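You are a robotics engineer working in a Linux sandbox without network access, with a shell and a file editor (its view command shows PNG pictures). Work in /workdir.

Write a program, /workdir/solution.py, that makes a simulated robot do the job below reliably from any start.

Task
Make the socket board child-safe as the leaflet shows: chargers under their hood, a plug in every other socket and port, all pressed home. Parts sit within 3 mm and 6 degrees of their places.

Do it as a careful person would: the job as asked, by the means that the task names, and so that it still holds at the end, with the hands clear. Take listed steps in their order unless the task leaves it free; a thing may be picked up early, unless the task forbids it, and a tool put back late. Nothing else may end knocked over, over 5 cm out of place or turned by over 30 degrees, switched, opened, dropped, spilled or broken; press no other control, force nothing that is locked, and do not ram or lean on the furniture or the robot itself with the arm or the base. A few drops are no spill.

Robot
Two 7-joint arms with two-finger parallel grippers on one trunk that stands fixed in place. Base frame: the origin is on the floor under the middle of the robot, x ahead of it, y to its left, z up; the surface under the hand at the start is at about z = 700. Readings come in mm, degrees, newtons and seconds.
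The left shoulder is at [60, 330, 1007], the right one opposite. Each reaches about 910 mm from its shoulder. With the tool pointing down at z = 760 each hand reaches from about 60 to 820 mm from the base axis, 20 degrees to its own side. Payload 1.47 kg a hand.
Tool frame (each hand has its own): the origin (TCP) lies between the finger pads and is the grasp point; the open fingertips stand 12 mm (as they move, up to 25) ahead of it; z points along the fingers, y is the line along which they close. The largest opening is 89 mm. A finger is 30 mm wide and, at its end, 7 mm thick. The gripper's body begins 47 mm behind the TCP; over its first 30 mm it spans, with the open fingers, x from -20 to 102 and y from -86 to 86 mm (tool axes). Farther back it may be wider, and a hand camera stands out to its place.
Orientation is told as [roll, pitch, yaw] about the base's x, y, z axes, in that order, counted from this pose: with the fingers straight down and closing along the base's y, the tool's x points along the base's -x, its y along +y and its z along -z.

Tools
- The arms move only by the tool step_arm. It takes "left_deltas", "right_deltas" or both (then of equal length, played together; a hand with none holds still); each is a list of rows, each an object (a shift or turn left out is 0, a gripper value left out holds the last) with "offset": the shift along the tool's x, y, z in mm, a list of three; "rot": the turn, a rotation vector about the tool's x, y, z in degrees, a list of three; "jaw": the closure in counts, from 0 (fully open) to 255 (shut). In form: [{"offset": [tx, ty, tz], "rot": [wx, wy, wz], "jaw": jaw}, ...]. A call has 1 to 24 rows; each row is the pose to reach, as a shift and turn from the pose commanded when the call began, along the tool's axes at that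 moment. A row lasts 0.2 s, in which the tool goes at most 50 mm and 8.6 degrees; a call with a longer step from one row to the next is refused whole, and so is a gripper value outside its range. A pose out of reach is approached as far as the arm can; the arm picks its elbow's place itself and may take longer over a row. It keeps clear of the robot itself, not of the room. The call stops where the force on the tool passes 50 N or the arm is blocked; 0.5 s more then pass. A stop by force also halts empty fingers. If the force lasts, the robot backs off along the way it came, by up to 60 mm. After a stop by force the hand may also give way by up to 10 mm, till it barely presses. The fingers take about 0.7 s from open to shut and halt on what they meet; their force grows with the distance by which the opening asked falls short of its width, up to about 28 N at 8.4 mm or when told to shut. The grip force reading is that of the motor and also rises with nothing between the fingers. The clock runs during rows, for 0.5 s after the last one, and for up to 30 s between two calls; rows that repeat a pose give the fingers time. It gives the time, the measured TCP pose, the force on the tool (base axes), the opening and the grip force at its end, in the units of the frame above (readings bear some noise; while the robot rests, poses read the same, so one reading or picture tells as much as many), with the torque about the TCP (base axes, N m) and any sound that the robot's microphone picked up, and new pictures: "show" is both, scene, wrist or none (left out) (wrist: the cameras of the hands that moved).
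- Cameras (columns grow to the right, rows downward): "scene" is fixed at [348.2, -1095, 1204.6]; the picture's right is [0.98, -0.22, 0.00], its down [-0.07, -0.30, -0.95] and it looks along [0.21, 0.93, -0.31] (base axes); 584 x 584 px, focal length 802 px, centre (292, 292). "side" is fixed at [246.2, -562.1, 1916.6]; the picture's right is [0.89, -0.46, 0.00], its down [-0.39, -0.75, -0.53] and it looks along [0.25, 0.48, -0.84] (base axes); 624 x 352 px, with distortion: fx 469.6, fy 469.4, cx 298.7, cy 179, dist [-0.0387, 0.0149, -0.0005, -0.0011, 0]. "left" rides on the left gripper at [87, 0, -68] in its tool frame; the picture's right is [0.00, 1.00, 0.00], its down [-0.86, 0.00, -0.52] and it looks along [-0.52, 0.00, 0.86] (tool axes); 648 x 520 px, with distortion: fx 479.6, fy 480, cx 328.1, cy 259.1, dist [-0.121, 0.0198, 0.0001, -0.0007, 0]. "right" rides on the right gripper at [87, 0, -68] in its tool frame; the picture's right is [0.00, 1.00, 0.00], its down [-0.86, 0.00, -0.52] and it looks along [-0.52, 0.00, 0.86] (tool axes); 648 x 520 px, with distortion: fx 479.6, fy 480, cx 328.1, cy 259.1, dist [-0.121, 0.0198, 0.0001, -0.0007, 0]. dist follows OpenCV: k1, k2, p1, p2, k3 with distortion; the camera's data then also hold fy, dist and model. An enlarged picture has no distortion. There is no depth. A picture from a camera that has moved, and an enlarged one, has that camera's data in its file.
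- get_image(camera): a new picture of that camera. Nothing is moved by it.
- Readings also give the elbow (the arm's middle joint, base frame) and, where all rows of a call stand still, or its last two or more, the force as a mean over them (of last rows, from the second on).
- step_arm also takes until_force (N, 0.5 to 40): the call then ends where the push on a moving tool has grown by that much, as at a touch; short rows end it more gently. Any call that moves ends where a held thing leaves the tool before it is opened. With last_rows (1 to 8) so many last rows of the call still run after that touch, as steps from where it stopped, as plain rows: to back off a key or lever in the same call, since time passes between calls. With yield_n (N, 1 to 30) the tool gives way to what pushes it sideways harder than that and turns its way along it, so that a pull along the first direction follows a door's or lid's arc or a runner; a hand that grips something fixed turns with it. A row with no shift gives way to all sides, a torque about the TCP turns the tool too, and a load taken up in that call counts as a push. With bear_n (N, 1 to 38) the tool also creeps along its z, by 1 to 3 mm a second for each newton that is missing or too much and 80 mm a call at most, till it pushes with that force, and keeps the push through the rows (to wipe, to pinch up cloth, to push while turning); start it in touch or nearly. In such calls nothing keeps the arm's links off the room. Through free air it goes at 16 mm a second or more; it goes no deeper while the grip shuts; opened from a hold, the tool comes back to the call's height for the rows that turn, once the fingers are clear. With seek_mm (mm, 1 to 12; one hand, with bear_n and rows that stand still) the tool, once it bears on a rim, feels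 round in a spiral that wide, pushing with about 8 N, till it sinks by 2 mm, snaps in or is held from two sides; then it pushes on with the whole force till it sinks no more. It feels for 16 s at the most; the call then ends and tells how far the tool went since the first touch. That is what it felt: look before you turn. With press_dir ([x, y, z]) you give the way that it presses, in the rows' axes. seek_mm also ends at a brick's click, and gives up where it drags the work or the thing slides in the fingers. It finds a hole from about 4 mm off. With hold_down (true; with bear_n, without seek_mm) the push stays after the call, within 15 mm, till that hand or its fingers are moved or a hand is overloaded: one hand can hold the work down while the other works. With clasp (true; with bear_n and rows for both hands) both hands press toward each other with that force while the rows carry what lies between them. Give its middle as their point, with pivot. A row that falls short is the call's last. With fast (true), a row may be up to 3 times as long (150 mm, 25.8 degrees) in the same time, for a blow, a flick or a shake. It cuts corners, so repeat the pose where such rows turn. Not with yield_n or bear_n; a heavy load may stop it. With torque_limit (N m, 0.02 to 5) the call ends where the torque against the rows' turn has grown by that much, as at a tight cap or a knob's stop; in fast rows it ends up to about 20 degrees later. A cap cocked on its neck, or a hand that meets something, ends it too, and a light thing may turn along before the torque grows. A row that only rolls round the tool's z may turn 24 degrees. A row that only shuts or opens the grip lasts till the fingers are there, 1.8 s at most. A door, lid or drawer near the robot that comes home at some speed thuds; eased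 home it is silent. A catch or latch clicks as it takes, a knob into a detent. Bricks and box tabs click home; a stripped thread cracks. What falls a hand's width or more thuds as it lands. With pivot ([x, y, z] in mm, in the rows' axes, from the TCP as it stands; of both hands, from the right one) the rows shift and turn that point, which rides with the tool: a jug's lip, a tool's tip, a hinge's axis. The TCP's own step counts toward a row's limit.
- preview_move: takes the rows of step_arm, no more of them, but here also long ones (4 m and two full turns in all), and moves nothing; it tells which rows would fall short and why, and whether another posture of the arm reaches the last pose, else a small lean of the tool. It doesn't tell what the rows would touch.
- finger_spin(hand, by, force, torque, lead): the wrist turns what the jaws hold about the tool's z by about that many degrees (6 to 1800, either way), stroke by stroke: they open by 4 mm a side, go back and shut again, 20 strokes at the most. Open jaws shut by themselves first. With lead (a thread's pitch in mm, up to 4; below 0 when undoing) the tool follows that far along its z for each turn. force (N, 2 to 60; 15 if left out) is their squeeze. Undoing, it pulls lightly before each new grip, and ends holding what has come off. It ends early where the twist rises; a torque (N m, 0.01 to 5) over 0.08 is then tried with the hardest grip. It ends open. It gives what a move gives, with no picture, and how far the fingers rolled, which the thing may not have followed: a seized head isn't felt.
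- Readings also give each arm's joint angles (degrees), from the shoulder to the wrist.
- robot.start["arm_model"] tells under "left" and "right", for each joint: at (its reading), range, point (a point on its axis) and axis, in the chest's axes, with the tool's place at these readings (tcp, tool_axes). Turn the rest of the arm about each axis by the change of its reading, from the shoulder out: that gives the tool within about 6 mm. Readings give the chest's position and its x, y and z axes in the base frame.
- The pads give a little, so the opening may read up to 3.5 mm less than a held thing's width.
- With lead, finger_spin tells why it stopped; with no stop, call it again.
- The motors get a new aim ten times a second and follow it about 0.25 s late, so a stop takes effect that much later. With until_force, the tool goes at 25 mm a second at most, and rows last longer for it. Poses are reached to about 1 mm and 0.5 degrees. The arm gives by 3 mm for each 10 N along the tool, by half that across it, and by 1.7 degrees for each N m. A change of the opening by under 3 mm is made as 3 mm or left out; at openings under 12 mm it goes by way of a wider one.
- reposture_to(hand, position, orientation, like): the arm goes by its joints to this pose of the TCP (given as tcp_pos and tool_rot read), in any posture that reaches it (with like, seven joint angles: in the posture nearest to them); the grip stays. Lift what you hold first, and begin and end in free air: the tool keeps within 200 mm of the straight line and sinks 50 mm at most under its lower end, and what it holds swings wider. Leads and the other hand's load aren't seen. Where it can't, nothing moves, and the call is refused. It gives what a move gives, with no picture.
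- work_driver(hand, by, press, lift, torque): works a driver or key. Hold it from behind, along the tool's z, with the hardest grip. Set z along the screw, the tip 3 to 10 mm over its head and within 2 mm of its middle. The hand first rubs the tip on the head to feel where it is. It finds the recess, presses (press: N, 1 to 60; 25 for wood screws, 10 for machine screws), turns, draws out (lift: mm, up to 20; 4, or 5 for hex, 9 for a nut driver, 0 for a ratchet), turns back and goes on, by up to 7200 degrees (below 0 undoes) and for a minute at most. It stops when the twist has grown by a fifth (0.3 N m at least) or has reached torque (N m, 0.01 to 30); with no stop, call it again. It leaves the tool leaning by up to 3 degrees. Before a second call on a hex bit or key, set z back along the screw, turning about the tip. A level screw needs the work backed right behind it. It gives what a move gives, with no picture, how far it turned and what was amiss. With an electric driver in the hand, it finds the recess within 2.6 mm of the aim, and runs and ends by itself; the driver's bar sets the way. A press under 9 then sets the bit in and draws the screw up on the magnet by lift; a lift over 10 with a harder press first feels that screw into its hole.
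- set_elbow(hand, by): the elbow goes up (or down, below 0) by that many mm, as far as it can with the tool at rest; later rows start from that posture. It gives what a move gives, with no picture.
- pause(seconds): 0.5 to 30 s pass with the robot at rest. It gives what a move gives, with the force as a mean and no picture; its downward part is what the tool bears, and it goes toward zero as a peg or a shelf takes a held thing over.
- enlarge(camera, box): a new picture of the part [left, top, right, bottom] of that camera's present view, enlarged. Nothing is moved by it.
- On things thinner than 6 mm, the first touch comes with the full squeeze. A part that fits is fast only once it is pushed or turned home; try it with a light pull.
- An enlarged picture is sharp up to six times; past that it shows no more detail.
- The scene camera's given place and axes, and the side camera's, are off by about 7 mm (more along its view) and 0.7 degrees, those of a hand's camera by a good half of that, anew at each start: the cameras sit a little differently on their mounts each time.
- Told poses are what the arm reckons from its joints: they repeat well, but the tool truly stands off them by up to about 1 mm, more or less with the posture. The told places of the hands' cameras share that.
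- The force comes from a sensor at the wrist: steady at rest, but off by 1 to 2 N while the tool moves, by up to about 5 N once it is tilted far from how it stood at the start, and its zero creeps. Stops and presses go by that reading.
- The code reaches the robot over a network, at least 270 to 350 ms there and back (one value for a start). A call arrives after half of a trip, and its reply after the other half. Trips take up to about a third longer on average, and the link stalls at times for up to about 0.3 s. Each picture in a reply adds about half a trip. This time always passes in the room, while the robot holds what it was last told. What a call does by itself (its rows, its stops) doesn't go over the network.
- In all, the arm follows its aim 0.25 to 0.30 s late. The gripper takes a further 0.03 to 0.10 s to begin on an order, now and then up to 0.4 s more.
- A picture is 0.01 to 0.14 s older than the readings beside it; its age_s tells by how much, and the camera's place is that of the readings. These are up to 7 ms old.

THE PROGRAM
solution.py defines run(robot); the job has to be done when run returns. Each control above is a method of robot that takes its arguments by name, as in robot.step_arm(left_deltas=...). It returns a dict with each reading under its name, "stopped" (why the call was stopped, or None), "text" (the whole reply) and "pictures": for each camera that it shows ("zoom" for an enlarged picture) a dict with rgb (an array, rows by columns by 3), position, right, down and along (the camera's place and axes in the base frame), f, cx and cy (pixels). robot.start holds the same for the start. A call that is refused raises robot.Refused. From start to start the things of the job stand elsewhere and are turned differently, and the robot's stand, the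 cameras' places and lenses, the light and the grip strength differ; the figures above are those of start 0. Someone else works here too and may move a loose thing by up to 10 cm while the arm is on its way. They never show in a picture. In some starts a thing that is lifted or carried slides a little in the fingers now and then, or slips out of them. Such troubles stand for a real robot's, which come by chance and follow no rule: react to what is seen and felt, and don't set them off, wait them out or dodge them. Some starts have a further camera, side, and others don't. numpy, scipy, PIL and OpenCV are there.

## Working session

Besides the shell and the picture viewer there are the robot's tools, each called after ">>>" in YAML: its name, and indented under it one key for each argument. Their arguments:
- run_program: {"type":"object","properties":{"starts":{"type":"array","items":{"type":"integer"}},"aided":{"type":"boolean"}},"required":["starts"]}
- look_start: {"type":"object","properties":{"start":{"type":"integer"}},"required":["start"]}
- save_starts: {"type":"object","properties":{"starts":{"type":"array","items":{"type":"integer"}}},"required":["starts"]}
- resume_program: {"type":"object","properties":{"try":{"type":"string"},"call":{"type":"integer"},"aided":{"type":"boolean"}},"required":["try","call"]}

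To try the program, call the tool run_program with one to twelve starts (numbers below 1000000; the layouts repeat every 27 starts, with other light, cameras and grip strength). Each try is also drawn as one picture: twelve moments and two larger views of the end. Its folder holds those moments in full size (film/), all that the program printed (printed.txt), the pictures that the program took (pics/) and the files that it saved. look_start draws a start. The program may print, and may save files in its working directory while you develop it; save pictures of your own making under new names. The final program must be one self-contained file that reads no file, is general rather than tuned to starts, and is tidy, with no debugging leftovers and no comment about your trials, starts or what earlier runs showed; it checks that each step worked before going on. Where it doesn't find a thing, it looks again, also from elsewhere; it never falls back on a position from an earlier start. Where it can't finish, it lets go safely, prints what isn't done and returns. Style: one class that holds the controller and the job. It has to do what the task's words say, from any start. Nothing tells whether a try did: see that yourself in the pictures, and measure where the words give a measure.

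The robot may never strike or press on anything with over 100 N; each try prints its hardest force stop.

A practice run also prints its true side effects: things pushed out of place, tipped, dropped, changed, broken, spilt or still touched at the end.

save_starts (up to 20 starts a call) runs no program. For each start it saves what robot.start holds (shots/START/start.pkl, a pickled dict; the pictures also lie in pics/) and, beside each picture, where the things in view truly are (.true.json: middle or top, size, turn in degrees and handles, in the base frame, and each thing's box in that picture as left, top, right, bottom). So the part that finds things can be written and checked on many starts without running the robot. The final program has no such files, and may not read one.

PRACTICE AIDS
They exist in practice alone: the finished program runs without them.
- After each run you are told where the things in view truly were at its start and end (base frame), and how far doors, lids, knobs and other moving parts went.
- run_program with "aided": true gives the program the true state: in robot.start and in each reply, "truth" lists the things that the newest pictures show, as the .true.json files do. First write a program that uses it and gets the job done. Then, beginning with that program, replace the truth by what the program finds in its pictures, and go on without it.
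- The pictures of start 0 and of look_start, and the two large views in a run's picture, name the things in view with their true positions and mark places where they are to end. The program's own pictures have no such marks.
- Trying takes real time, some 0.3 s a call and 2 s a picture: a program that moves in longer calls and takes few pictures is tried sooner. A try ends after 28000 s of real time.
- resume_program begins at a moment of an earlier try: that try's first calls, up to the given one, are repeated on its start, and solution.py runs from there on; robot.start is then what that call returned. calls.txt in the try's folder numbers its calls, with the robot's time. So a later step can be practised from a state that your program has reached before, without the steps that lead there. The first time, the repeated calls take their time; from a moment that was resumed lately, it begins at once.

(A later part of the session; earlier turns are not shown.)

```bash
cd /workdir && cat src/c_vision.py
```

```text
# ---------------------------------------------------------------- pictures

def told_frame(picture):
    """The camera's pose as the robot reckons it; its axes are right, down and along."""
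    axes = np.column_stack([picture["right"], picture["down"], picture["along"]])
    return pose(picture["position"], Rotation.from_matrix(axes).as_matrix())


def view_of(picture, told_mount, gap):
    """A picture freed of distortion, with the pose and the opening of the hand that took it."""
    rgb = picture["rgb"]
    inside = np.ones(rgb.shape[:2], np.uint8)
    lens = np.array([[picture["f"], 0, picture["cx"]], [0, picture.get("fy", picture["f"]), picture["cy"]], [0, 0, 1]])
    ideal = lens.copy()
    ideal[1, 1] = picture["f"]
    if "dist" in picture:
        ideal[:2, 2] += 20
        size = (rgb.shape[1] + 40, rgb.shape[0] + 40)
        maps = cv2.initUndistortRectifyMap(lens, np.array(picture["dist"]), None, ideal, size, cv2.CV_32FC1)
        rgb = cv2.remap(rgb, *maps, cv2.INTER_CUBIC, borderMode=cv2.BORDER_REPLICATE)
        inside = cv2.remap(inside, *maps, cv2.INTER_NEAREST)
    return SimpleNamespace(rgb=rgb.astype(np.float32), inside=inside, f=picture["f"], centre=ideal[:2, 2], gap=gap,
                           told_tool=told_frame(picture) @ inverse(told_mount))


def develop(view, mount, bias, white):
    """Gives a view its true camera pose, its colour measures and the mask of what the fingers leave clear."""
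    view.tool = shifted(view.told_tool, bias)
    view.camera = view.tool @ mount
    smooth = np.log(cv2.GaussianBlur(view.rgb, (0, 0), 1.0) / np.float32(white) + 4)
    view.red, view.blue = smooth[..., 0] - smooth[..., 1], smooth[..., 2] - smooth[..., 1]
    view.light, view.pale = smooth.mean(2) - np.percentile(smooth[::4, ::4], 70), smooth.min(2)
    view.grey = np.log(cv2.GaussianBlur(view.rgb.mean(2), (0, 0), 0.6) + 4)
    view.clear = view.inside.copy()
    for low, high in finger_boxes(view.gap):
        margin = np.sign(high - low) * 0.9
        paint(view.clear, view, apply(view.tool, box_corners(low - margin, high + margin)), 0)
    return view


def project(view, points):
    """Pixels of points in the base frame."""
    local = (points - view.camera[:3, 3]) @ view.camera[:3, :3]
    return view.f * local[..., :2] / np.maximum(local[..., 2:], 1.0) + view.centre


def grain(view, points):
    """The width of a pixel at these points."""
    return np.maximum((points - view.camera[:3, 3]) @ view.camera[:3, 2], 1.0) / view.f


def rays(view, pixels):
    """Directions in the base frame through these pixels, scaled to unit depth."""
    flat = (pixels - view.centre) / view.f
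    return np.concatenate([flat, np.ones_like(flat[..., :1])], -1) @ view.camera[:3, :3].T


def on_level(view, pixels, z):
    """Where the rays through these pixels meet a level plane."""
    direction = rays(view, pixels)
    return view.camera[:3, 3] + direction * (z - view.camera[2, 3]) / np.minimum(direction[..., 2:], -0.05)


def sample(image, pixels, outside=0.0):
    """An image's values at pixels given as a list or as a table."""
    table = np.float32(pixels if pixels.ndim == 3 else pixels[None])
    if not table.size:
        return np.zeros(pixels.shape[:-1], image.dtype)
    values = cv2.remap(image, table, None, cv2.INTER_LINEAR, borderValue=outside)
    return values if pixels.ndim == 3 else values[0]


def fill_hull(canvas, pixels, value):
    hull = cv2.convexHull(np.int32(np.round(np.clip(pixels, -2e4, 2e4) * 8)))
    cv2.fillConvexPoly(canvas, hull, value, shift=3)


def paint(canvas, view, points, value):
    """Fills the outline of a convex thing."""
    fill_hull(canvas, project(view, points), value)


def paint_pieces(canvas, view, pieces, frame, value):
    for piece in pieces:
        paint(canvas, view, apply(frame, piece.points), value)


# ---------------------------------------------------------------- fitting shapes to edges

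def match_edges(view, image, frame, points, normals, shade, reach, contrast, clear):
    """Finds the edge or line near each model point, across the given direction in the picture.

    shade is 0 where the image falls outward, else the sign of a thin line. Each find is a plane through the camera.
    """
    placed = apply(frame, points)
    pixels, width = project(view, placed), grain(view, placed)
    stride = max(1.0, 0.3 / np.median(width)) if shade.any() else 1.0
    count = int(max(2.0, reach / np.median(width) / stride)) + 3
    steps = np.arange(-count, count + 1)
    across = pixels[:, None] + (stride * steps)[:, None] * normals[:, None]
    along = stride * (normals[:, ::-1] * [1, -1])[:, None]
    profile = np.mean([sample(image, across + shift * along) for shift in (-1.5, 0, 1.5)], axis=0)
    line = profile[:, 2:-2] - (profile[:, :-4] + profile[:, 4:]) / 2
    fall = (profile[:, :-4] + profile[:, 1:-3] - profile[:, 3:-1] - profile[:, 4:]) / 2
    response = np.where(shade[:, None] == 0, fall, shade[:, None] * line - 0.25 * abs(profile[:, :-4] - profile[:, 4:]))
    usable = cv2.erode(sample(clear, across), np.ones((1, 5)))[:, 2:-2] > 0
    best = 1 + np.argmax((response * usable * np.exp(-0.7 * (steps[2:-2] / count) ** 2))[:, 1:-1], axis=1)
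    before, top, after = (response[np.arange(len(best)), best + i] for i in (-1, 0, 1))
    offset = stride * (steps[2:-2][best] + np.clip(0.5 * (after - before) / np.maximum(2 * top - before - after, 1e-6),
                                                   -0.5, 0.5))
    tried = usable[:, count - 2]
    found = tried & usable[np.arange(len(best)), best] & (top > contrast) & (top >= before) & (top >= after)
    edge = (pixels + offset[:, None] * normals)[found]
    planes = unit(np.cross(rays(view, edge), rays(view, edge + along[found, 0])))
    return SimpleNamespace(view=view, points=points[found], planes=planes @ view.camera[:3, :3], tried=tried.sum(),
                           shade=shade[found], sigma=0.08 + 0.3 * width[found])


def misfit(match, frame, camera):
    """How far each model point lies from the plane of its edge."""
    return np.sum(apply(inverse(camera) @ frame, match.points) * match.planes, axis=1)


def agreement(matches, frame):
    """The share of the sought edge points that lie where this pose puts them, and their number."""
    close = sum((abs(misfit(match, frame, match.view.camera)) < 2.5 * match.sigma).sum() for match in matches)
    return close / max(sum(match.tried for match in matches), 1), close


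def nudge(vector):
    return pose(vector[:3], turn(vector[3:]))


def settle(frame, matches, reach, expected, basis, spread):
    """The pose that best fits the edges; spread is how far it may stray from the expected one in basis' axes."""
    points = np.vstack([match.points for match in matches])
    planes = np.vstack([match.planes @ match.view.camera[:3, :3].T for match in matches]) @ basis[:3, :3]
    sigma = np.concatenate([match.sigma for match in matches])
    to_basis = inverse(basis)
    for tolerance in (reach, reach / 2, reach / 4):
        error = np.concatenate([misfit(match, frame, match.view.camera) for match in matches])
        slopes = np.hstack([planes, np.radians(np.cross(apply(to_basis @ frame, points), planes))])
        tolerance = np.maximum(tolerance, 1.5 * sigma)
        weight = 0.25 / (tolerance * (1 + (error / tolerance) ** 2)) ** 2
        stray = to_basis @ frame @ inverse(expected) @ basis
        stray = np.concatenate([stray[:3, 3], rotvec_of(stray[:3, :3])])
        stiffness = 1 / np.square(spread)
        step = np.linalg.solve(slopes.T @ (weight[:, None] * slopes) + np.diag(stiffness),
                               -slopes.T @ (weight * error) - stiffness * stray)
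        frame = basis @ nudge(step) @ to_basis @ frame
    return frame


def picture_normals(view, frame, points, normals):
    """Outward directions in the picture of level model edges."""
    ahead = project(view, apply(frame, points + np.cross(UP, normals))) - project(view, apply(frame, points))
    return unit(ahead[:, ::-1] * [-1, 1])


# ---------------------------------------------------------------- the board

def from_above(view, image, level, cell=CELL):
    """An image laid onto a level plane, on the grid of the map."""
    ticks = np.stack(np.meshgrid(*(np.arange(0, span, cell) for span in MAP_SIZE)), -1) + MAP_CORNER
    return sample(image, project(view, np.dstack([ticks, np.full(ticks.shape[:2], level)])))


def best_match(view, level, images, patterns, yaws):
    """The level pose at which patterns, each a list of (outline, value), best match images of the view."""
    cell, half, best = 4.0, 60, (-np.inf,)
    images = [from_above(view, np.float32(image * view.clear), level, cell) for image in images]
    for yaw in yaws:
        score = 0.0
        for image, pattern in zip(images, patterns):
            template = np.zeros((2 * half + 1, 2 * half + 1), np.float32)
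            for outline, value in pattern:
                fill_hull(template, (outline @ about(2, yaw).T)[:, :2] / cell + half, value)
            score = score + cv2.matchTemplate(image, template, cv2.TM_CCORR)
        _, top, _, place = cv2.minMaxLoc(score)
        best = max(best, (top, yaw, place))
    return pose([*((np.array(best[2]) + half) * cell + MAP_CORNER), level], about(2, best[1])), best[0] * cell ** 2


def guess_board(view, level):
    """The board's rough pose, from its white strips on a dark base and its blue pad."""
    first, second, pad, _, base = (piece.points for piece in BOARD_PIECES[:5])
    pale = np.clip(view.pale - np.percentile(view.pale[view.clear > 0], 93) + 0.6, -0.5, 0.5)
    blue = np.clip(view.blue - view.red - 0.3, -0.3, 0.5)
    patterns = [[(base, -0.85), (first, 1), (second, 1), (pad, -0.3)], [(pad, 1)]]
    return best_match(view, level, [pale, blue], patterns, range(0, 360, 3))[0]


def match_board(view, frame, reach, clear):
    """Matches the rims of the strips and, once near, the printed outlines."""
    lines = BOARD_LINES
    eye = apply(inverse(frame), view.camera[None, :3, 3])
    turned_away = np.sum((eye - lines.points) * lines.normals, axis=1) < 0
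    chosen = np.where(lines.shade == 0, turned_away, reach < 5)
    points, shade = lines.points[chosen], lines.shade[chosen]
    normals = picture_normals(view, frame, points, lines.normals[chosen])
    match = match_edges(view, view.grey, frame, points, normals, shade, reach, np.where(shade == 0, 0.25, 0.02), clear)
    match.sigma[match.shade == 0] += 0.2
    return match


def fit_board(view, frame, spread, clear, reaches=(12, 8, 4, 2, 1, 0.6)):
    """The board's pose in one view, and the edges that tell it."""
    expected = frame
    for reach in reaches:
        match = match_board(view, frame, reach, clear)
        frame = settle(frame, [match], reach, expected, expected, spread)
    return frame, match


def calibrate(matches, board, mount):
    """The camera's true mount and the board's pose, from views of the board from several sides."""
    def residuals(change):
        frame, camera = board @ nudge(change[:6]), mount @ nudge(change[6:])
        errors = [misfit(match, frame, match.view.tool @ camera) / (match.sigma + 0.2) for match in matches]
        return np.concatenate(errors + [change[6:] / [3, 3, 3, 0.3, 0.3, 0.3]])

    change = least_squares(residuals, np.zeros(12), loss="soft_l1").x
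    return mount @ nudge(change[6:]), board @ nudge(change[:6])


def white_of(view, board):
    """The colour that the camera gives to the white strips."""
    pixels = project(view, apply(board, lattice(np.arange(-60, 150, 3), [-67, -21, 20, 68], [0])))
    colours = sample(view.rgb, pixels)[sample(view.clear, pixels) > 0]
    white = np.median(colours, axis=0)
    return white / white.mean()


# ---------------------------------------------------------------- loose parts

def likeness(view, kind):
    """How surely each pixel has the colour of this kind: over 1 is sure, under -1 surely not."""
    red, blue, light = view.red, view.blue, view.light
    if kind is THREE_PIN:
        return (red + np.minimum(blue, 0) - 0.19) / 0.12
    if kind is TWO_PIN:
        return (-red - 1.3 * abs(blue + 0.12) - 0.12) / 0.18
    if kind is PORT_PLUG:
        return (-blue - 2 * np.maximum(red - 0.26, 0) + 0.15 * np.clip(light, -1, 0) - 0.62) / 0.14
    if kind is CHARGER:
        tint = np.minimum(blue - red + 0.2, blue + 0.6 * red + 0.15)
        return np.minimum(tint / 0.13, (-light - 0.3 - 1.5 * np.maximum(blue - red - 0.35, 0)) / 0.2)
    return (blue - red - 0.22) / 0.35


def blobs(view, kind, clear, level):
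    """Rough middles of what may be parts of this kind, each with how well it is seen."""
    mask = cv2.morphologyEx(np.uint8(likeness(view, kind) > 0) & clear, cv2.MORPH_OPEN, np.ones((3, 3)))
    count, labels, stats, centres = cv2.connectedComponentsWithStats(mask)
    found = []
    for label in range(1, count):
        width = grain(view, on_level(view, centres[label], level))
        share = stats[label, cv2.CC_STAT_AREA] * width ** 2 / kind.shadow
        if not 0.3 < share < 3.5:
            continue
        blob = np.uint8(labels == label)
        whole = not (cv2.dilate(blob, np.ones((5, 5))) > clear).any()
        pixels = np.float32(np.argwhere(blob)[:, ::-1])
        stop = (cv2.TERM_CRITERIA_MAX_ITER, 20, 0)
        for centre in cv2.kmeans(pixels, max(1, int(share + 0.3)), None, stop, 2, cv2.KMEANS_PP_CENTERS)[2]:
            place = on_level(view, centre, level)
            found.append((whole - angle_between(view.camera[:3, 3] - place, UP) / 90, place))
    return found


def patch_of(view, kind, clear, middle, width):
    """A view cut down to the surroundings of one part, with pixels of this width."""
    half = int((1.25 * kind.radius + 14) / width)
    scale = grain(view, middle) / width
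    shift = half - scale * project(view, middle)

    def cut(image):
        if scale < 0.7:
            image = cv2.GaussianBlur(image, (0, 0), 0.4 / scale)
        return cv2.warpAffine(image, np.column_stack([np.eye(2) * scale, shift]), (2 * half + 1, 2 * half + 1))

    limit = 3.0 if kind is HOOD else 1.0
    like = cut(np.float32(np.clip(likeness(view, kind), -limit, limit)))
    clear, light = np.uint8(cut(np.float32(clear)) > 0.9), cut(view.light)
    return SimpleNamespace(f=view.f * scale, centre=view.centre * scale + shift, camera=view.camera, tool=view.tool,
                           edges=-light / 0.3 if kind is CHARGER else like, evidence=np.clip(like, -1, 1) * clear,
                           light=light, clear=clear, width=width, blur=max(scale, 1.0))


def silhouette(kind, frame, patch, pieces=None):
    canvas = np.zeros(patch.clear.shape, np.uint8)
    paint_pieces(canvas, patch, kind.coloured if pieces is None else pieces, frame, 1)
    return canvas


def match_outline(kind, frame, patch, reach):
    """Matches the outline of a part against the edges of its colour."""
    points, normals = [], []
    for piece in kind.coloured:
        pixels = project(patch, apply(frame, piece.points))
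        ring = cv2.convexHull(np.float32(pixels), returnPoints=False)[:, 0]
        ring = np.append(ring, ring[0])
        sides = np.diff(pixels[ring], axis=0)
        run = np.append(0, np.cumsum(np.linalg.norm(sides, axis=1)))
        stops = np.arange(0, run[-1], 4.0)
        points.append(np.column_stack([np.interp(stops, run, values) for values in piece.points[ring].T]))
        normals.append(unit(sides[np.searchsorted(run, stops, "right") - 1, ::-1] * [1, -1]))
    points, normals = np.vstack(points), np.vstack(normals)
    beyond = project(patch, apply(frame, points))[:, None] + normals[:, None] * np.array([[2.5], [5.0]])
    outer = ~sample(silhouette(kind, frame, patch), beyond).any(1)
    return match_edges(patch, patch.edges, frame, points[outer], normals[outer], np.zeros(outer.sum()), reach,
                       0.55 / patch.blur ** 0.5, patch.clear)


def match_outlet(kind, frame, patches, reach):
    """Matches the light line round a charger's outlet in the patches that look onto it."""
    matches = []
    for patch in patches if kind.outlet else ():
        points, normals = kind.outlet
        if angle_between(patch.camera[:3, 3] - apply(frame, points)[0], frame[:3, 2]) < 72:
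            matches.append(match_edges(patch, patch.light, frame, points, picture_normals(patch, frame, points, normals),
                                       np.ones(len(points)), reach, 0.05, patch.clear))
    return matches


def fit_part(kind, frame, patches, spread, basis=None, reaches=(4, 2.5, 1.5, 0.8, 0.4)):
    """The part's pose that best fits its outlines, and the share of them that agrees."""
    expected = frame
    basis = pose(middle_of(kind, frame)) if basis is None else basis
    for reach in reaches:
        matches = [match_outline(kind, frame, patch, reach) for patch in patches]
        matches += match_outlet(kind, frame, patches, min(reach, 2))
        frame = settle(frame, matches, reach, expected, basis, spread)
    return frame, agreement(matches, frame)[0]


def contrast_of(kind, frame, patches):
    """How well the part's colour fills its outline and stops there, from -1 to 1."""
    values = []
    for patch in patches:
        inside = silhouette(kind, frame, patch)
        size = 2 * int(max(3 / patch.width, 4)) + 1
        ring = cv2.dilate(inside, np.ones((size, size))) > cv2.dilate(inside, np.ones((3, 3)))
        inside, ring = (inside & patch.clear) > 0, ring & (patch.clear > 0)
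        if inside.any() and ring.any():
            values.append((patch.evidence[inside].mean() - patch.evidence[ring].mean()) / 2)
    return np.mean(values) if values else 0.0


def merit(kind, frame, patch):
    """How well a pose explains the part's colour, its shading and its mark, as an area."""
    eye = apply(inverse(frame), patch.camera[None, :3, 3])
    faces = np.zeros(patch.clear.shape, np.uint8)
    layers = sorted(kind.coloured, key=lambda piece: piece.frame[2, 3] * np.sign(eye[0, 2]))
    for number, piece in enumerate(layers):
        corners = box_corners(-piece.half, piece.half)
        for axis, side in enumerate(apply(inverse(piece.frame), eye)[0]):
            if abs(side) > piece.half[axis]:
                face = corners[corners[:, axis] * side > 0]
                paint(faces, patch, apply(frame @ piece.frame, face), 2 + 3 * number + axis)
        if kind.mark is not None and piece is kind.pieces[1] and eye[0, 2] > 0:
            paint(faces, patch, apply(frame, kind.mark), 1)
    whole = silhouette(kind, frame, patch) > 0
    body = silhouette(kind, frame, patch, [piece for piece in kind.coloured if not piece.pin]) > 0
    hidden_pin = -0.3 if frame[2, 2] > 0.7 else -1.0
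    gain = np.where(body, patch.evidence, np.maximum(patch.evidence, hidden_pin))[whole].sum()
    gain -= 3 * patch.evidence[faces == 1].sum()
    lit = whole & (patch.evidence > 0.5) & (faces > 1)
    if lit.sum() > 20:
        labels, light = faces[lit], patch.light[lit] - patch.light[lit].mean()
        explained = np.sum(np.bincount(labels, light) ** 2 / np.maximum(np.bincount(labels), 1))
        gain += 0.15 * lit.sum() * explained / (np.sum(light ** 2) + 1e-3 * lit.sum())
    outlet = match_outlet(kind, frame, [patch], 0.5)
    return gain * patch.width ** 2 + (400 * (agreement(outlet, frame)[0] - 0.4) if outlet else 0)


def meeting_point(origins, directions, guess):
    """The point nearest to some rays; along a single ray, the one nearest to the guess."""
    across = np.eye(3) - directions[:, :, None] * directions[:, None, :]
    return np.linalg.solve(across.sum(0) + 1e-3 * np.eye(3), np.einsum("nij,nj->i", across, origins) + 1e-3 * guess)


def candidates(kind, patches, guess):
    """Resting poses at all yaws, each shifted to where it covers most of the colour; the best come first."""
    origins = np.array([patch.camera[:3, 3] for patch in patches])
    margin = int(13 / patches[0].width)
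    found = []
    for way, yaw in itertools.product(kind.ways, range(0, 360, 15)):
        frame = placed(kind, about(2, yaw) @ way.rotation, guess)
        gain, directions = 0.0, []
        for patch in patches:
            template = np.float32(silhouette(kind, frame, patch)[margin:-margin, margin:-margin])
            _, top, _, place = cv2.minMaxLoc(cv2.matchTemplate(patch.evidence, template, cv2.TM_CCORR))
            gain += top
            directions.append(unit(rays(patch, project(patch, guess) + place - margin)))
        found.append((gain, placed(kind, frame[:3, :3], meeting_point(origins, np.array(directions), guess))))
    return [frame for _, frame in sorted(found, key=lambda entry: -entry[0])]


def locate(kind, views, clears, guess, tries):
    """The pose of a loose part near a guess of its middle, with the share of its outline that agrees."""
    coarse = [patch_of(view, kind, clear, guess, kind.radius / 24) for view, clear in zip(views, clears)]
    starts = []
    for frame in candidates(kind, coarse, guess):
        if len(starts) < tries and all(turn_between(kind, frame, other) > 24 for other in starts):
            starts.append(frame)
    middle = middle_of(kind, starts[0])
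    fine = [patch_of(view, kind, clear, middle, kind.radius / 110) for view, clear in zip(views, clears)]

    def best_of(frames):
        fits = [fit_part(kind, frame, fine, [8, 8, 8, 6, 6, 15]) for frame in frames]
        return max(fits, key=lambda fit: sum(merit(kind, fit[0], patch) for patch in fine))

    best = best_of(starts)[0]
    hub = kind.pieces[0].frame
    turns = [about(2, yaw) for yaw in (0, 90, 180, 270)] + [about(0, 180)]
    frame, share = best_of([best @ hub @ pose(rotation=rotation) @ inverse(hub) for rotation in turns])
    return frame, min(share, contrast_of(kind, frame, fine) + 0.2)




def follow(kind, frame, view, clear, spread, basis=None, reaches=(4, 2.5, 1.5, 0.8, 0.4, 0.3)):
    """The pose of a part near a known one, from one view, with the share of its outline that agrees."""
    patch = patch_of(view, kind, clear, middle_of(kind, frame), kind.radius / 170)
    frame, share = fit_part(kind, frame, [patch], spread, basis, reaches)
    return frame, min(share, contrast_of(kind, frame, [patch]) + 0.3)
```

```bash
cd /workdir && cat src/d_map.py src/e_plan.py
```

```text
# ---------------------------------------------------------------- the map of heights

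def cells_of(points):
    return (points[..., :2] - MAP_CORNER) / CELL


def disc(radius):
    size = 2 * int(round(radius / CELL)) + 1
    return cv2.getStructuringElement(cv2.MORPH_ELLIPSE, (size, size))


def heights_at(heights, points):
    cells = np.clip(cells_of(points) + 0.5, 0, np.array(heights.shape[::-1]) - 1).astype(np.intp)
    return heights[cells[..., 1], cells[..., 0]]


def stamp(heights, points):
    """Raises the map to the top of a convex thing."""
    cells = cells_of(points)
    low, high = np.maximum(cells.min(0).astype(int) - 1, 0), np.maximum(cells.max(0).astype(int) + 3, 0)
    window = heights[low[1]:high[1], low[0]:high[0]]
    if window.size:
        top = np.zeros_like(window)
        fill_hull(top, cells - low, float(points[:, 2].max()))
        np.maximum(window, top, out=window)


def find_leaflet(views, level):
    """The pose of the leaflet's foot line: pale paper beyond it, wood before and beside it."""
    half = LEAFLET_WIDTH / 2
    pattern = [(box_corners([-14, -half - 24, 0], [20, half + 24, 0]), -1.0),
               (box_corners([0, -half, 0], [20, half, 0]), 1.0)]
    found = []
    for view in views:
        paper = np.clip(np.minimum((view.blue - view.red + 0.25) / 0.15, (view.light + 0.5) / 0.2), -1, 1)
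        beyond = on_level(view, np.dstack(np.meshgrid(*map(np.arange, paper.shape[::-1]))), level)[..., 0] > 750
        found.append(best_match(view, level, [paper * beyond], [pattern], range(-15, 16)))
    return max(found, key=lambda match: match[1])[0]


def leaflet_points(leaflet, start=0.0, end=1.0):
    """Corners of the wedge under a part of the leaflet's slope, with what stands behind it."""
    half, (run, _, rise) = LEAFLET_WIDTH / 2 + 4, LEAFLET_SLOPE
    profile = np.array([[start * run - 4, 0, start * rise], [end * run - 4, 0, end * rise], [run + 40, 0, 0]])
    return apply(leaflet, np.vstack([profile + [0, side, 0] for side in (-half, half)]))


def map_ground(views, clears, level, leaflet):
    """Heights of what stays put: the table, the mat at this level, the racks and the leaflet."""
    wood = groove = False
    for view, clear in zip(views, clears):
        brown = np.uint8((view.blue - view.red < -0.33) & (view.blue < -0.2) & (view.blue > -0.75)) & clear
        size = int(32 / grain(view, on_level(view, view.centre, level))) | 1
        flanks = np.where(cv2.erode(brown, np.ones((3, 3))), view.light, np.float32(-3))
        sunk = cv2.morphologyEx(flanks, cv2.MORPH_CLOSE, np.ones((size, size))) - view.light
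        wood |= from_above(view, brown, level) > 0
        groove |= from_above(view, np.uint8((sunk > 0.5) & (view.light < -0.8)) & brown, level + RACK_HEIGHT) > 0
    wood = cv2.morphologyEx(np.uint8(wood), cv2.MORPH_OPEN, disc(12))
    count, labels, stats, _ = cv2.connectedComponentsWithStats(wood)
    large = 1 + np.flatnonzero(stats[1:, cv2.CC_STAT_AREA] > (150 / CELL) ** 2)
    mat = np.zeros_like(wood)
    fill_hull(mat, cv2.boxPoints(cv2.minAreaRect(np.argwhere(np.isin(labels, large))[:, ::-1])), 1)
    heights = np.float32(level - MAT_HEIGHT * (1 - mat))
    groove = cv2.morphologyEx(np.uint8(groove) & cv2.erode(mat, disc(10)), cv2.MORPH_OPEN, np.ones((2, 5)))
    groove = cv2.morphologyEx(groove, cv2.MORPH_CLOSE, np.ones((1, int(50 / CELL))))
    groove = cv2.morphologyEx(groove, cv2.MORPH_OPEN, np.ones((1, int(70 / CELL))))
    heights[cv2.dilate(groove, np.ones((int(2 * RAIL_WIDTH / CELL) + 1, 5))) > 0] = level + RACK_HEIGHT
    for start in np.arange(0, 1, 0.04):
        stamp(heights, leaflet_points(leaflet, start, start + 0.04))
    rows = np.flatnonzero(mat.any(1))
    beside = np.maximum(rows[0] - np.arange(len(mat)), np.arange(len(mat)) - rows[-1])[:, None] * CELL
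    return np.maximum(heights, np.float32(np.select([beside > 240, beside > 160], [level + 280, level + 40]))), mat


def margins_of(heights):
    """The map widened a little for the fingers and more for the rest of the hand."""
    return SimpleNamespace(bare=heights, near=cv2.dilate(heights, disc(2)), far=cv2.dilate(heights, disc(9)))


def headroom(heights, frames, points):
    """The least height of these points over the map, at each pose."""
    placed = apply(frames, points)
    return (placed[..., 2] - heights_at(heights, placed)).min(-1)


def prop_up(heights, kind, frame):
    """Raises the map round a part that stands clear of it: something unseen bears that part."""
    points = apply(frame, kind.points)
    if (points[:, 2] - heights_at(heights, points)).min() > 2.5:
        base = min(apply(frame, piece.points)[:, 2].min() for piece in kind.pieces if not piece.pin)
        reach = kind.radius + 10
        stamp(heights, lattice([-reach, reach], [-reach, reach], [base]) + middle_of(kind, frame) * [1, 1, 0])
    return heights


def near_mat(mat, place):
    """Whether a place is on the mat, just beside it or on the table before it."""
    left, top, width, height = cv2.boundingRect(mat)
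    x, y = cells_of(place)
    return left - 280 / CELL < x < left + width and top - 170 / CELL < y < top + height + 170 / CELL


def rough_pose(kind, views, clears, place):
    """A first pose of a part seen from high above, and how well its colour fills that outline and stops there."""
    reach = place + lattice([-12, 12], [-12, 12], [0])
    seeing = [(view, clear) for view, clear in zip(views, clears) if sample(clear, project(view, reach)).all()]
    seeing = sorted(seeing, key=lambda pair: np.linalg.norm(pair[0].camera[:3, 3] - place))[:3]
    if not seeing:
        return placed(kind, np.eye(3), place), 0.0
    patches = [patch_of(view, kind, clear, place, kind.radius / 20) for view, clear in seeing]
    frame = candidates(kind, patches, place)[0]
    frame, _ = fit_part(kind, frame, patches, [8, 8, 5, 2, 2, 15], reaches=(4, 2))
    return frame, contrast_of(kind, frame, patches)
# ---------------------------------------------------------------- grasps and plans

SPARE_GAP, APPROACH, REGRASP_COST, MOST_PITCH = 9.0, 36.0, 4.0, 46.0


def grasps_on(kind, index, axis, firm):
    """Tool poses in the part's frame that pinch one piece, with their widths and costs."""
    piece = kind.pieces[index]
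    centre, width = piece.frame[:3, 3], 2 * piece.half[axis]
    outlines = [apply(other.frame, box_edges(-other.half, other.half, 2.0)) - centre for other in kind.pieces]
    wider = [points for points in outlines if abs(points[:, axis]).max() > width / 2 + 0.3]
    flat = np.maximum(piece.half - [piece.round, piece.round, piece.edge], 0.5) * (np.arange(3) != axis)
    face = lattice(*(np.linspace(-half, half, 13 if half else 1) for half in flat))
    tip = tip_reach(width)
    for sign, angle in itertools.product((1, -1), np.arange(0, 360, 7.5)):
        closing = sign * np.eye(3)[axis]
        ahead = about(axis, angle) @ np.eye(3)[(axis + 1) % 3]
        rotation = np.column_stack([np.cross(closing, ahead), closing, ahead])
        on_face, blocking = face @ rotation, np.vstack(wider + [np.zeros((0, 3))]) @ rotation
        nearest = (np.vstack(outlines) @ ahead).min()
        for aside in (0, -6, 6, -12, 12):
            in_way = blocking[abs(blocking[:, 0] - aside) < FINGER_HALF + 1.5, 2]
            deepest = min(in_way.min(initial=np.inf) - 1.6, on_face[:, 2].max() + 2, nearest + 32)
            for lead in deepest - np.array([0, 3, 7, 12]):
                touched = (abs(on_face[:, 0] - aside) < FINGER_HALF - 1) & (on_face[:, 2] < lead - 1)
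                if touched.sum() < 8:
                    continue
                contact, bite = face[touched].mean(0) + centre, lead - on_face[touched, 2].min()
                span = np.sqrt(face[touched].var(0).sum())
                if span < 2.2 or bite < 4:
                    continue
                cost = (3.2 / span) ** 2 + (4 / bite) ** 2 + abs(aside) / 15 + (0.0 if firm else 0.7)
                cost += (np.linalg.norm(contact - kind.middle) / 14 / span) ** 2
                pitch = angle_between(ahead, -UP)
                press = (pitch / 24) ** 2 + (np.linalg.norm(contact[:2]) / 5) ** 2
                yield (pose(centre + rotation @ [aside, 0, lead - tip], rotation), contact, width, cost,
                       press if firm and pitch < MOST_PITCH else np.inf)


@lru_cache(maxsize=None)
def grasps_of(name):
    kind = next(kind for kind in LEAFLET_ORDER if kind.name == name)
    columns = zip(*(grasp for grip in kind.grips for grasp in grasps_on(kind, *grip)))
    return SimpleNamespace(**dict(zip(("tool", "contact", "width", "cost", "press"), map(np.array, columns))))


def backed(tools, distance):
    return tools @ pose([0, 0, -distance])


def room_cost(margins, tools, widths, skew=0.0):
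    """How tight it is for the hand to come to these poses and to shut or open there; infinite if it can't."""
    cost = np.full(len(tools), np.inf)
    for width in np.unique(widths):
        gap = opening_for(width, skew)
        tips = np.vstack([finger_points(width), finger_points(gap)])
        chosen = np.flatnonzero((widths == width) & (tools[:, 2, 2] < -0.3))
        chosen = chosen[headroom(margins.near, tools[chosen], tips) > 0.6]
        body = np.minimum(headroom(margins.far, tools[chosen], body_points(gap)),
                          headroom(margins.far, backed(tools[chosen], APPROACH), body_points(gap)))
        way_in = np.min([headroom(margins.near, backed(tools[chosen], share * APPROACH), tips)
                         for share in (0.0, 0.5, 1.0)], axis=0)
        cost[chosen] = np.where((body > 5) & (way_in > 0.6), 5 / np.maximum(body, 5) + 1 / np.maximum(way_in, 1), np.inf)
    return cost


def reach_cost(arm, tools):
    """A quick measure of how hard these tool poses are for an arm; infinite if they are out of reach."""
    span = stretch(arm, tools)
    homeward = (arm.shoulder - tools[..., :3, 3]) * [1, 1, 0]
    from_limit = angle_between(tools[..., :3, 0] * [1, 1, 0], homeward)
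    tilt = angle_between(tools[..., :3, 2], -UP)
    across = np.maximum(-np.sign(arm.shoulder[1]) * tools[..., 1, 3], 0)
    cost = (np.maximum(span - EASY_STRETCH, 0) / 12 + (tilt / 55) ** 2 + (across / 180) ** 2
            + (np.maximum(45 - from_limit, 0) / 15) ** 2)
    return np.where((span < FULL_STRETCH - 1) & (span > 230) & (from_limit > 18) & (across < 270), cost, np.inf)


def within_reach(arm, tool, lift):
    """Whether the arm has a good posture at this pose and on the way to it."""
    postures = (posture(arm, way) for way in (tool, backed(tool, APPROACH), shifted(tool, UP * lift)))
    return all(found is not None and found.cost < 7 for found in postures)


def skewed(kind, frame, skew):
    """A part's pose, turned about the vertical through its middle."""
    return placed(kind, about(2, skew) @ frame[:3, :3], middle_of(kind, frame))


def opening_for(width, skew=0.0):
    return min(width + SPARE_GAP + 0.5 * abs(skew), FULL_GAP)


def stations(kind, frame, margins, mat, level):
    """Poses in which a part could be set down on free spots of the mat, by way of resting."""
    free = np.uint8(mat & (margins.bare < level + 1))
    room = cv2.distanceTransform(free, cv2.DIST_L2, 3) * CELL
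    grid = lattice(np.arange(450, 830, 20), np.arange(-560, 561, 20), [level])
    home = middle_of(kind, frame) * [1, 1, 0] + UP * level
    worth = (np.minimum(heights_at(room, grid), kind.radius + 60) - 0.1 * abs(grid[:, 0] - 620)
             - 0.05 * np.linalg.norm(grid - home, axis=1))
    spots = [home] if heights_at(room, home) > 0.6 * kind.radius else []
    for spot in grid[np.argsort(-worth)]:
        if len(spots) < 6 and heights_at(room, spot) > 0.6 * kind.radius + 14 and all(
                np.linalg.norm(spot - other) > 100 for other in spots):
            spots.append(spot)
    outline = np.vstack([apply(piece.frame, box_edges(-piece.half, piece.half, 10.0)) for piece in kind.pieces])
    safe = cv2.erode(free, disc(10))
    for way in kind.ways:
        if way.rock > 9:
            frames = np.array([placed(kind, about(2, yaw) @ way.rotation, spot + UP * (way.depth + 0.5))
                               for spot in spots for yaw in range(0, 360, 30)]).reshape(-1, 4, 4)
            frames = frames[heights_at(safe, apply(frames, outline)).all(-1)]
            if len(frames):
                yield frames


def plan(arms, kind, frame, seats, margins, mat, level, barred):
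    """The next carry that brings a part into a seat, or to a rest from which a new grasp leads on; or None.

    seats maps their numbers to their poses. A skewed grasp turns the part about the vertical as the fingers shut.
    """
    grasps = grasps_of(kind.name)

    def hold_costs(frames, room):
        cost = np.full((len(frames), len(arms), len(room)), np.inf, np.float32)
        chosen = np.flatnonzero(np.isfinite(room))
        for i, arm in enumerate(arms.values()):
            cost[:, i, chosen] = reach_cost(arm, frames[:, None] @ grasps.tool[chosen]) + room[chosen]
        return cost

    def room_at(end):
        return room_cost(margins, end @ grasps.tool, grasps.width)

    def pick_costs(skew):
        start = skewed(kind, frame, skew)
        room = room_cost(margins, start @ grasps.tool, grasps.width, skew)
        return hold_costs(start[None], room + grasps.cost + (2 + abs(skew) / 10 if skew else 0))[0]

    def choose(picks, skews, ends, costs, known):
        for _ in range(150):
            values = np.where(np.arange(len(ends)) < len(numbers), 0, np.inf).astype(np.float32)
            for _ in range(3 * (len(ends) > len(numbers))):
                onward = (costs + values[:, None, None]).min(0) + np.float32(grasps.cost + REGRASP_COST)
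                values[len(numbers):] = (costs[len(numbers):] + onward).min((1, 2))
            total = costs + values[:, None, None] + picks.min(0)
            end, side, grasp = np.unravel_index(np.argmin(total), total.shape)
            if not np.isfinite(total[end, side, grasp]):
                return None
            hand, skew = list(arms)[side], np.argmin(picks[:, side, grasp])
            tool = grasps.tool[grasp]
            alike = angle_between(grasps.tool[:, None, :3, :3].transpose(0, 1, 3, 2), tool[:3, :3].T).max((1, 2)) < 1
            if end not in known:
                known.add(end)
                costs[end] = hold_costs(ends[end][None], room_at(ends[end]))[0]
            elif not within_reach(arms[hand], skewed(kind, frame, skews[skew]) @ tool, 40) or any(
                    angle_between(tool[:3, 2], other[:3, 2]) < 10 and angle_between(tool[:3, 1], other[:3, 1]) < 10
                    for other in barred):
                picks[skew, side, alike] = np.inf
            elif not within_reach(arms[hand], ends[end] @ tool, 40):
                costs[end, side, alike] = np.inf
            else:
                return SimpleNamespace(hand=hand, grasp=tool, contact=grasps.contact[grasp], width=grasps.width[grasp],
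                                       skew=skews[skew], end=ends[end], seat=numbers[end] if end < len(numbers) else None,
                                       cost=total[end, side, grasp])
        return None

    numbers = [number for number in seats for _ in kind.twins]
    ends = np.array([seat @ twin for seat in seats.values() for twin in kind.twins])
    costs = np.concatenate([hold_costs(end[None], room_at(end) + grasps.press) for end in ends])
    direct = choose(pick_costs(0)[None], [0], ends, costs, set(range(len(ends))))
    if direct is not None and direct.cost < 8:
        return direct
    flat = margins_of(np.full((8, 8), level, np.float32))
    for frames in stations(kind, frame, margins, mat, level):
        ends = np.concatenate([ends, frames])
        costs = np.concatenate([costs, hold_costs(frames, room_cost(flat, frames[0] @ grasps.tool, grasps.width))])
    skews = [0, -10, 10, -20, 20, -30, 30]
    return choose(np.array([pick_costs(skew) for skew in skews]), skews, ends, costs, set(range(len(numbers)))) or direct


# ---------------------------------------------------------------- viewpoints and paths

def camera_poses(mount, target, distance, slants):
    """Tool poses from which the camera has the target a little above its middle, from all round."""
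    slant, bearing, roll = lattice(slants, range(0, 360, 30), range(0, 360, 30)).T
    sight = about(2, bearing) @ about(1, 180 - slant)
    cameras = pose(target - distance * sight[:, :, 2], sight @ about(2, roll) @ about(0, -7))
    return cameras @ inverse(mount)


def viewpoint(arm, tool, mount, target, distance, radius, margins, seen_from):
    """The handiest pose for a slanting look at a target from a new side, or None."""
    tools = camera_poses(mount, target, distance, (14, 26, 36, 46))
    sights = unit((tools @ mount)[:, :3, 3] - target)
    cost = reach_cost(arm, tools) + (np.maximum(34 - angle_between(sights, UP), 0) / 12) ** 2
    cost += np.linalg.norm(tools[:, :3, 3] - tool[:3, 3], axis=1) / 400 + angle_between(tools[:, :3, 0], tool[:3, 0]) / 150
    for sight in seen_from:
        cost += (np.maximum(50 - angle_between(sights, sight), 0) / 9) ** 2
    line = target + sights[:, None] * np.linspace(radius, distance, 30)[:, None]
    cost += 3 * (line[..., 2] - 0.6 * radius < heights_at(margins.far, line)).any(1)
    outline = np.vstack([finger_points(FULL_GAP), body_points(FULL_GAP)])
    cost[headroom(margins.far, tools, outline) < 25] = np.inf
    for i in np.argsort(cost)[:40]:
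        found = posture(arm, tools[i]) if np.isfinite(cost[i]) else None
        if found is not None and found.cost < 4:
            return tools[i]
    return None


def spin_of(arm, tool, joints):
    """A tool's lean and spin, the spin counted in the turn of the wrist that these joint angles have."""
    lean, spin = lean_and_spin(tool[:3, :3])
    reach = tool[:3, 3] - arm.shoulder
    rough = np.degrees(np.arctan2(reach[1], reach[0])) + 180 - joints[6] * arm.signs[6]
    return lean, rough + wrap(spin - rough)


def sweep(arm, start, start_joints, end, end_joints):
    """Poses from one tool pose to another that do not cross the wrist's limit."""
    (lean0, spin0), (lean1, spin1) = spin_of(arm, start, start_joints), spin_of(arm, end, end_joints)
    share = np.linspace(0, 1, 61)
    return pose(start[:3, 3] + np.outer(share, end[:3, 3] - start[:3, 3]),
                tool_rotation(lean0 + np.outer(share, lean1 - lean0), spin0 + share * (spin1 - spin0)))


def over_obstacles(path, outline, heights):
    """A path raised, and if need be bent toward the robot, so that the outline stays over the map."""
    options = []
    for pull in (0, 70, 140, 220):
        bent = shifted(path, np.outer(np.sin(np.linspace(0, np.pi, len(path))), [-pull, 0, 0]))
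        need = maximum_filter1d(np.maximum(-headroom(heights, bent, outline), 0), 5)
        lift = np.minimum(np.maximum.accumulate(need), np.maximum.accumulate(need[::-1])[::-1])
        options.append((lift.max() + 0.3 * pull, shifted(bent, np.outer(lift, UP))))
    return min(options, key=lambda option: option[0])[1]


def in_rows(path, step=44.0):
    """Evenly spaced poses along a path, after its first, no farther apart than a row may go."""
    rotations = Rotation.from_matrix(path[:, :3, :3])
    turns = np.degrees((rotations[:-1].inv() * rotations[1:]).magnitude())
    effort = np.maximum(np.linalg.norm(np.diff(path[:, :3, 3], axis=0), axis=1) / step, turns / 7.8) + 1e-6
    effort = np.append(0, np.cumsum(effort))
    stops = np.linspace(0, effort[-1], int(effort[-1]) + 2)[1:]
    return pose(np.column_stack([np.interp(stops, effort, values) for values in path[:, :3, 3].T]),
                Slerp(effort, rotations)(stops).as_matrix())
```

```bash
cd /workdir && cat src/f_job.py
```

```text
# ---------------------------------------------------------------- the job

HANDS = ("left", "right")
SIDE = {"left": 1.0, "right": -1.0}
SURVEYS = [[(690, 480), (690, 260), (690, 50)], [(560, 420), (760, 380), (740, 120), (500, 100)]]
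LIFT, HOVER, SEAT_ORDER = 40.0, 5.0, 0.5
ARM_GIVE, SIDE_GIVE = 0.7, 0.35


class SocketBoardJob:
    """Drives both arms and does the job. A step that did not work raises RuntimeError and is tried anew."""

    def __init__(self, robot):
        self.robot = robot
        self.reading = robot.start
        self.lens = {hand: robot.start["pictures"][hand] for hand in HANDS}
        self.arms = {hand: arm_of(robot.start, hand) for hand in HANDS}
        self.bias = {hand: np.zeros(3) for hand in HANDS}
        self.told_mount = {hand: inverse(self.tool(hand)) @ told_frame(self.lens[hand]) for hand in HANDS}
        self.mount = dict(self.told_mount)
        self.white = {hand: np.ones(3) for hand in HANDS}
        self.active = None
        self.level = TABLE_LEVEL + MAT_HEIGHT
        self.ground = np.full((MAP_SIZE[::-1] / CELL).astype(int), self.level + 60, np.float32)
        self.ground[:, int((840 - MAP_CORNER[0]) / CELL):] = self.level + LEAFLET_SLOPE[2]
        self.board = self.leaflet = self.mat = self.held = None
        self.loose = []
        self.seated = {kind.name: {} for kind in LEAFLET_ORDER}

    # ------------------------------------------------------------ readings and moves

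    def tool(self, hand):
        rotation = Rotation.from_euler("xyz", self.reading[f"{hand}_tool_rot"], degrees=True).as_matrix()
        return pose(self.reading[f"{hand}_tcp_pos"] + self.bias[hand], rotation @ FINGERS_DOWN)

    def joints(self, hand):
        return np.array(self.reading[f"{hand}_joint angles"])

    def gap(self, hand):
        return self.reading[f"{hand}_finger_gap"]

    def force(self, hand):
        return np.array(self.reading[f"{hand}_wrist_force"])

    def play(self, hand, poses, gap=None, **options):
        """Takes the tool through poses that lie at most one row apart; false if it was stopped."""
        origin = self.tool(hand)
        for first in range(0, len(poses), 24):
            chunk = poses[first:first + 24]
            rows = [{"offset": step[:3, 3].tolist(), "rot": rotvec_of(step[:3, :3]).tolist()}
                    for step in inverse(origin) @ chunk]
            if gap is not None:
                rows[0]["jaw"] = int(round(255 * (1 - min(gap / FULL_GAP, 1))))
            self.reading = self.robot.step_arm(**{f"{hand}_deltas": rows}, **options)
            origin = chunk[-1]
            if self.reading["stopped"]:
                return False
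        return True

    def glide(self, hand, target, step=44.0, **options):
        """Goes straight to a pose nearby."""
        return self.play(hand, in_rows(np.array([self.tool(hand), target]), step), **options)

    def set_gap(self, hand, gap):
        self.play(hand, self.tool(hand)[None], gap)

    def reposture(self, hand, target):
        found = posture(self.arms[hand], target)
        if found is None:
            raise RuntimeError("the pose is out of reach")
        angles = Rotation.from_matrix(target[:3, :3] @ FINGERS_DOWN).as_euler("xyz", degrees=True)
        self.reading = self.robot.reposture_to(hand=hand, position=target[:3, 3].tolist(),
                                               orientation=angles.tolist(), like=found.joints.tolist())

    def travel(self, hand, target, gap=None):
        """Goes to a pose over whatever stands in the way, and no higher."""
        self.activate(hand)
        arm = self.arms[hand]
        goal = posture(arm, target)
        if goal is None:
            raise RuntimeError("the pose is out of reach")
        widest = float(np.ceil(max(self.gap(hand), gap or 0)))
        outline = [finger_points(widest), body_points(widest)]
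        if self.held is not None:
            outline.append(apply(self.held.frame, self.held.kind.points[::4]))
        heights = cv2.dilate(np.maximum(self.heights(), self.level + BOARD_HEIGHT + 8), disc(22)) + 16
        for attempt in range(3):
            start = self.tool(hand)
            path = over_obstacles(sweep(arm, start, self.joints(hand), target, goal.joints), np.vstack(outline), heights)
            legs = [np.array([start, path[0]]), path, np.array([path[-1], target])]
            rows = np.concatenate([in_rows(leg) for leg in legs if len(leg) > 2 or apart(*leg)[0] > 1])
            if not self.play(hand, rows, gap):
                raise RuntimeError(f"the move was stopped: {self.reading['stopped']}")
            distance, angle = apart(self.tool(hand), target)
            if distance < 5 and angle < 2.5:
                return
            if attempt == 1:
                self.glide(hand, shifted(self.tool(hand), [-60, 0, 170]))
                self.reposture(hand, pose([520, 250 * SIDE[hand], self.level + 250], tool_rotation(np.zeros(3), 180)))
        raise RuntimeError("the arm does not get to the pose")

    def rest_pose(self, hand):
        return pose([400, 520 * SIDE[hand], TABLE_LEVEL + 400], tool_rotation(np.zeros(3), 180))

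    def activate(self, hand):
        """Lets one arm work at a time: the other goes to rest at its side."""
        if self.active not in (None, hand):
            self.travel(self.active, self.rest_pose(self.active))
        self.active = hand

    def unfold(self):
        """Raises both hands and brings the arms into a plain posture."""
        for hand in HANDS:
            tool = self.tool(hand)
            self.glide(hand, shifted(tool, UP * max(self.rest_pose(hand)[2, 3] - tool[2, 3], 0)))
            self.reposture(hand, self.rest_pose(hand))

    # ------------------------------------------------------------ looking

    def look(self, hand, points=None):
        """A view from a hand's camera: whole, or enlarged round these points."""
        lens, mount = self.lens[hand], self.mount[hand]
        if points is None:
            picture = self.robot.get_image(camera=hand)["pictures"][hand]
        else:
            size = np.array(lens["rgb"].shape[1::-1])
            pixels = project(SimpleNamespace(camera=self.tool(hand) @ mount, f=lens["f"],
                                             centre=np.array([lens["cx"], lens["cy"]])), points)
            low, high = np.clip(pixels.min(0), 0, size), np.clip(pixels.max(0), 0, size)
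            half = size / 2 * np.clip(((high - low) / size).max(), 1 / 6, 0.99)
            centre = np.clip((low + high) / 2, half, size - half)
            box = np.concatenate([centre - half, centre + half]).astype(int).tolist()
            picture = self.robot.enlarge(camera=hand, box=box)["pictures"]["zoom"]
        return develop(view_of(picture, self.told_mount[hand], self.gap(hand)), mount, self.bias[hand], self.white[hand])

    def look_at(self, hand, kind, frame, margin):
        grown = kind.points[::3] + margin * unit(kind.points[::3] - kind.middle)
        return self.look(hand, apply(frame, grown))

    def look_from_above(self, hand, x, y):
        camera = pose([x - 15, y, self.level + 555], about(2, -90) @ about(0, 182))
        self.travel(hand, camera @ inverse(self.mount[hand]), FULL_GAP)
        return self.look(hand)

    def go_to_see(self, hands, target, distance, radius, seen_from, but=None):
        """Brings a camera to look at a target from a side that is not among those given, and adds that side."""
        margins = margins_of(self.heights(but))
        for hand, scale in itertools.product(hands, (1.0, 1.35)):
            tool = viewpoint(self.arms[hand], self.tool(hand), self.mount[hand], target, scale * distance, radius,
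                             margins, seen_from)
            if tool is not None:
                self.travel(hand, tool)
                seen_from.append(unit((tool @ self.mount[hand])[:3, 3] - target))
                return hand
        raise RuntimeError("there is no place to look from")

    def hands_for(self, place):
        """Both hands, the handier one for this place first."""
        return sorted(HANDS, key=lambda hand: -SIDE[hand] * place[1] - 80 * (hand == self.active))

    def things(self, but=None):
        """The kind and the pose of each part that is on the board or lies about."""
        on_board = [(kind, self.board @ frame) for kind in LEAFLET_ORDER for frame in self.seated[kind.name].values()]
        return on_board + [(item.kind, item.frame) for item in self.loose if item is not but]

    def heights(self, but=None):
        heights = self.ground.copy()
        for piece in BOARD_PIECES if self.board is not None else ():
            stamp(heights, apply(self.board, piece.points))
        for kind, frame in self.things(but):
            for piece in kind.pieces:
                stamp(heights, apply(frame, piece.points))
        return heights

    def clear_for(self, view, kind, but=None):
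        """The part of a view in which only the part that is sought can have its colour."""
        clear = view.clear.copy()
        paint(clear, view, leaflet_points(self.leaflet), 0)
        if kind in (THREE_PIN, HOOD):
            piece = BOARD_PIECES[3 if kind is THREE_PIN else 2]
            paint(clear, view, apply(self.board, piece.points + np.sign(piece.points - piece.frame[:3, 3])), 0)
        for other, frame in self.things(but):
            if other is kind:
                paint_pieces(clear, view, kind.pieces, frame, 0)
        return clear

    # ------------------------------------------------------------ finding the board and the parts

    def track_board(self, view, spread=(6, 6, 1.5, 0.3, 0.3, 2), least=40, in_front=()):
        """Updates the board's pose from a view; gives the edges that tell it, or None if it isn't where it was."""
        clear = view.clear.copy()
        held = [(self.held.kind, view.tool @ self.held.frame)] if self.held else []
        for kind, frame in [*self.things(), *held, *in_front]:
            paint_pieces(clear, view, kind.pieces, frame, 0)
        clear = cv2.erode(clear, np.ones((5, 5)))
        for reaches in ((2.5, 1.2, 0.6), (12, 8, 4, 2, 1, 0.6)):
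            frame, match = fit_board(view, self.board, spread, clear, reaches)
            share, count = agreement([match], frame)
            if share > 0.6 and count > least:
                self.board = frame
                return match
        return None

    def spot_board(self, view):
        """Looks for the board anywhere in a view from above."""
        before = self.board
        self.board = guess_board(view, self.level + BOARD_HEIGHT)
        match = self.track_board(view, (20, 20, 5, 1, 1, 5), 120)
        if match is None:
            self.board = before
        return match

    def find_board(self, hands):
        for hand, (x, y) in itertools.product(hands, ((620, 40), (520, 120), (700, 180), (560, -120))):
            match = self.spot_board(self.look_from_above(hand, x, y * SIDE[hand]))
            if match is not None:
                return match
        raise RuntimeError("the board is not to be seen")

    def calibrate_camera(self, hand, overview):
        """Finds how this hand's camera truly sits, from views of the board."""
        matches, seen_from = [self.spot_board(overview) or self.find_board([hand])], []
        self.white[hand] = white_of(matches[0].view, self.board)
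        for _ in range(7):
            self.go_to_see([hand], self.board[:3, 3], 310, 30, seen_from)
            match = self.track_board(self.look(hand), (20, 20, 5, 1, 1, 5), 120)
            matches = matches + [match] if match else [self.find_board([hand])]
            if len(matches) == 5:
                self.mount[hand], self.board = calibrate(matches, self.board, self.mount[hand])
                return
        raise RuntimeError("the camera could not be calibrated")

    def first_survey(self):
        """Calibrates both cameras, maps what stays put and lists the parts."""
        views = []
        for hand in HANDS:
            own = [self.look_from_above(hand, x, y * SIDE[hand]) for x, y in SURVEYS[0]]
            before = self.board
            self.calibrate_camera(hand, own[-1])
            if before is not None and apart(before, self.board)[0] < 6:
                self.bias[hand] = before[:3, 3] - self.board[:3, 3]
                self.board = shifted(self.board, self.bias[hand])
            views += [develop(view, self.mount[hand], self.bias[hand], self.white[hand]) for view in own]
        self.level = self.board[2, 3] - BOARD_HEIGHT
        self.leaflet = find_leaflet([views[2], views[5]], self.level)
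        clears = [view.clear.copy() for view in views]
        for view, clear in zip(views, clears):
            paint_pieces(clear, view, BOARD_PIECES, self.board, 0)
            paint(clear, view, leaflet_points(self.leaflet), 0)
        self.ground, self.mat = map_ground(views, clears, self.level, self.leaflet)
        self.list_parts(views)

    def survey(self, places):
        """Looks over the whole top anew."""
        views = []
        for hand in self.hands_for(np.zeros(3)):
            views += [self.look_from_above(hand, x, y * SIDE[hand]) for x, y in places]
            self.track_board(views[-1], least=120) or self.find_board([hand])
        self.list_parts(views)

    def list_parts(self, views):
        """Replaces the list of loose parts by those that the views show, as many as seats are free."""
        self.loose = []
        for kind in (THREE_PIN, TWO_PIN, PORT_PLUG, HOOD, CHARGER):
            clears = [self.clear_for(view, kind) for view in views]
            taken = [(middle_of(other, frame), other.radius) for other, frame in self.things()]
            found = []
            for _, place in sorted((blob for view, clear in zip(views, clears)
                                    for blob in blobs(view, kind, clear, self.level + 25)), key=lambda blob: -blob[0]):
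                if near_mat(self.mat, place) and all(np.linalg.norm((place - other)[:2]) > 0.9 * radius
                                                     for other, radius in taken):
                    taken.append((place, kind.radius))
                    found.append(rough_pose(kind, views, clears, place))
            found = sorted((entry for entry in found if entry[1] > 0.45), key=lambda entry: -entry[1])
            self.loose += [SimpleNamespace(kind=kind, frame=frame, setbacks=0, barred=[])
                           for frame, _ in found[:len(self.free_seats(kind))]]

    def free_seats(self, kind):
        return {number: self.board @ seat for number, seat in enumerate(kind.seats)
                if number not in self.seated[kind.name]}
```

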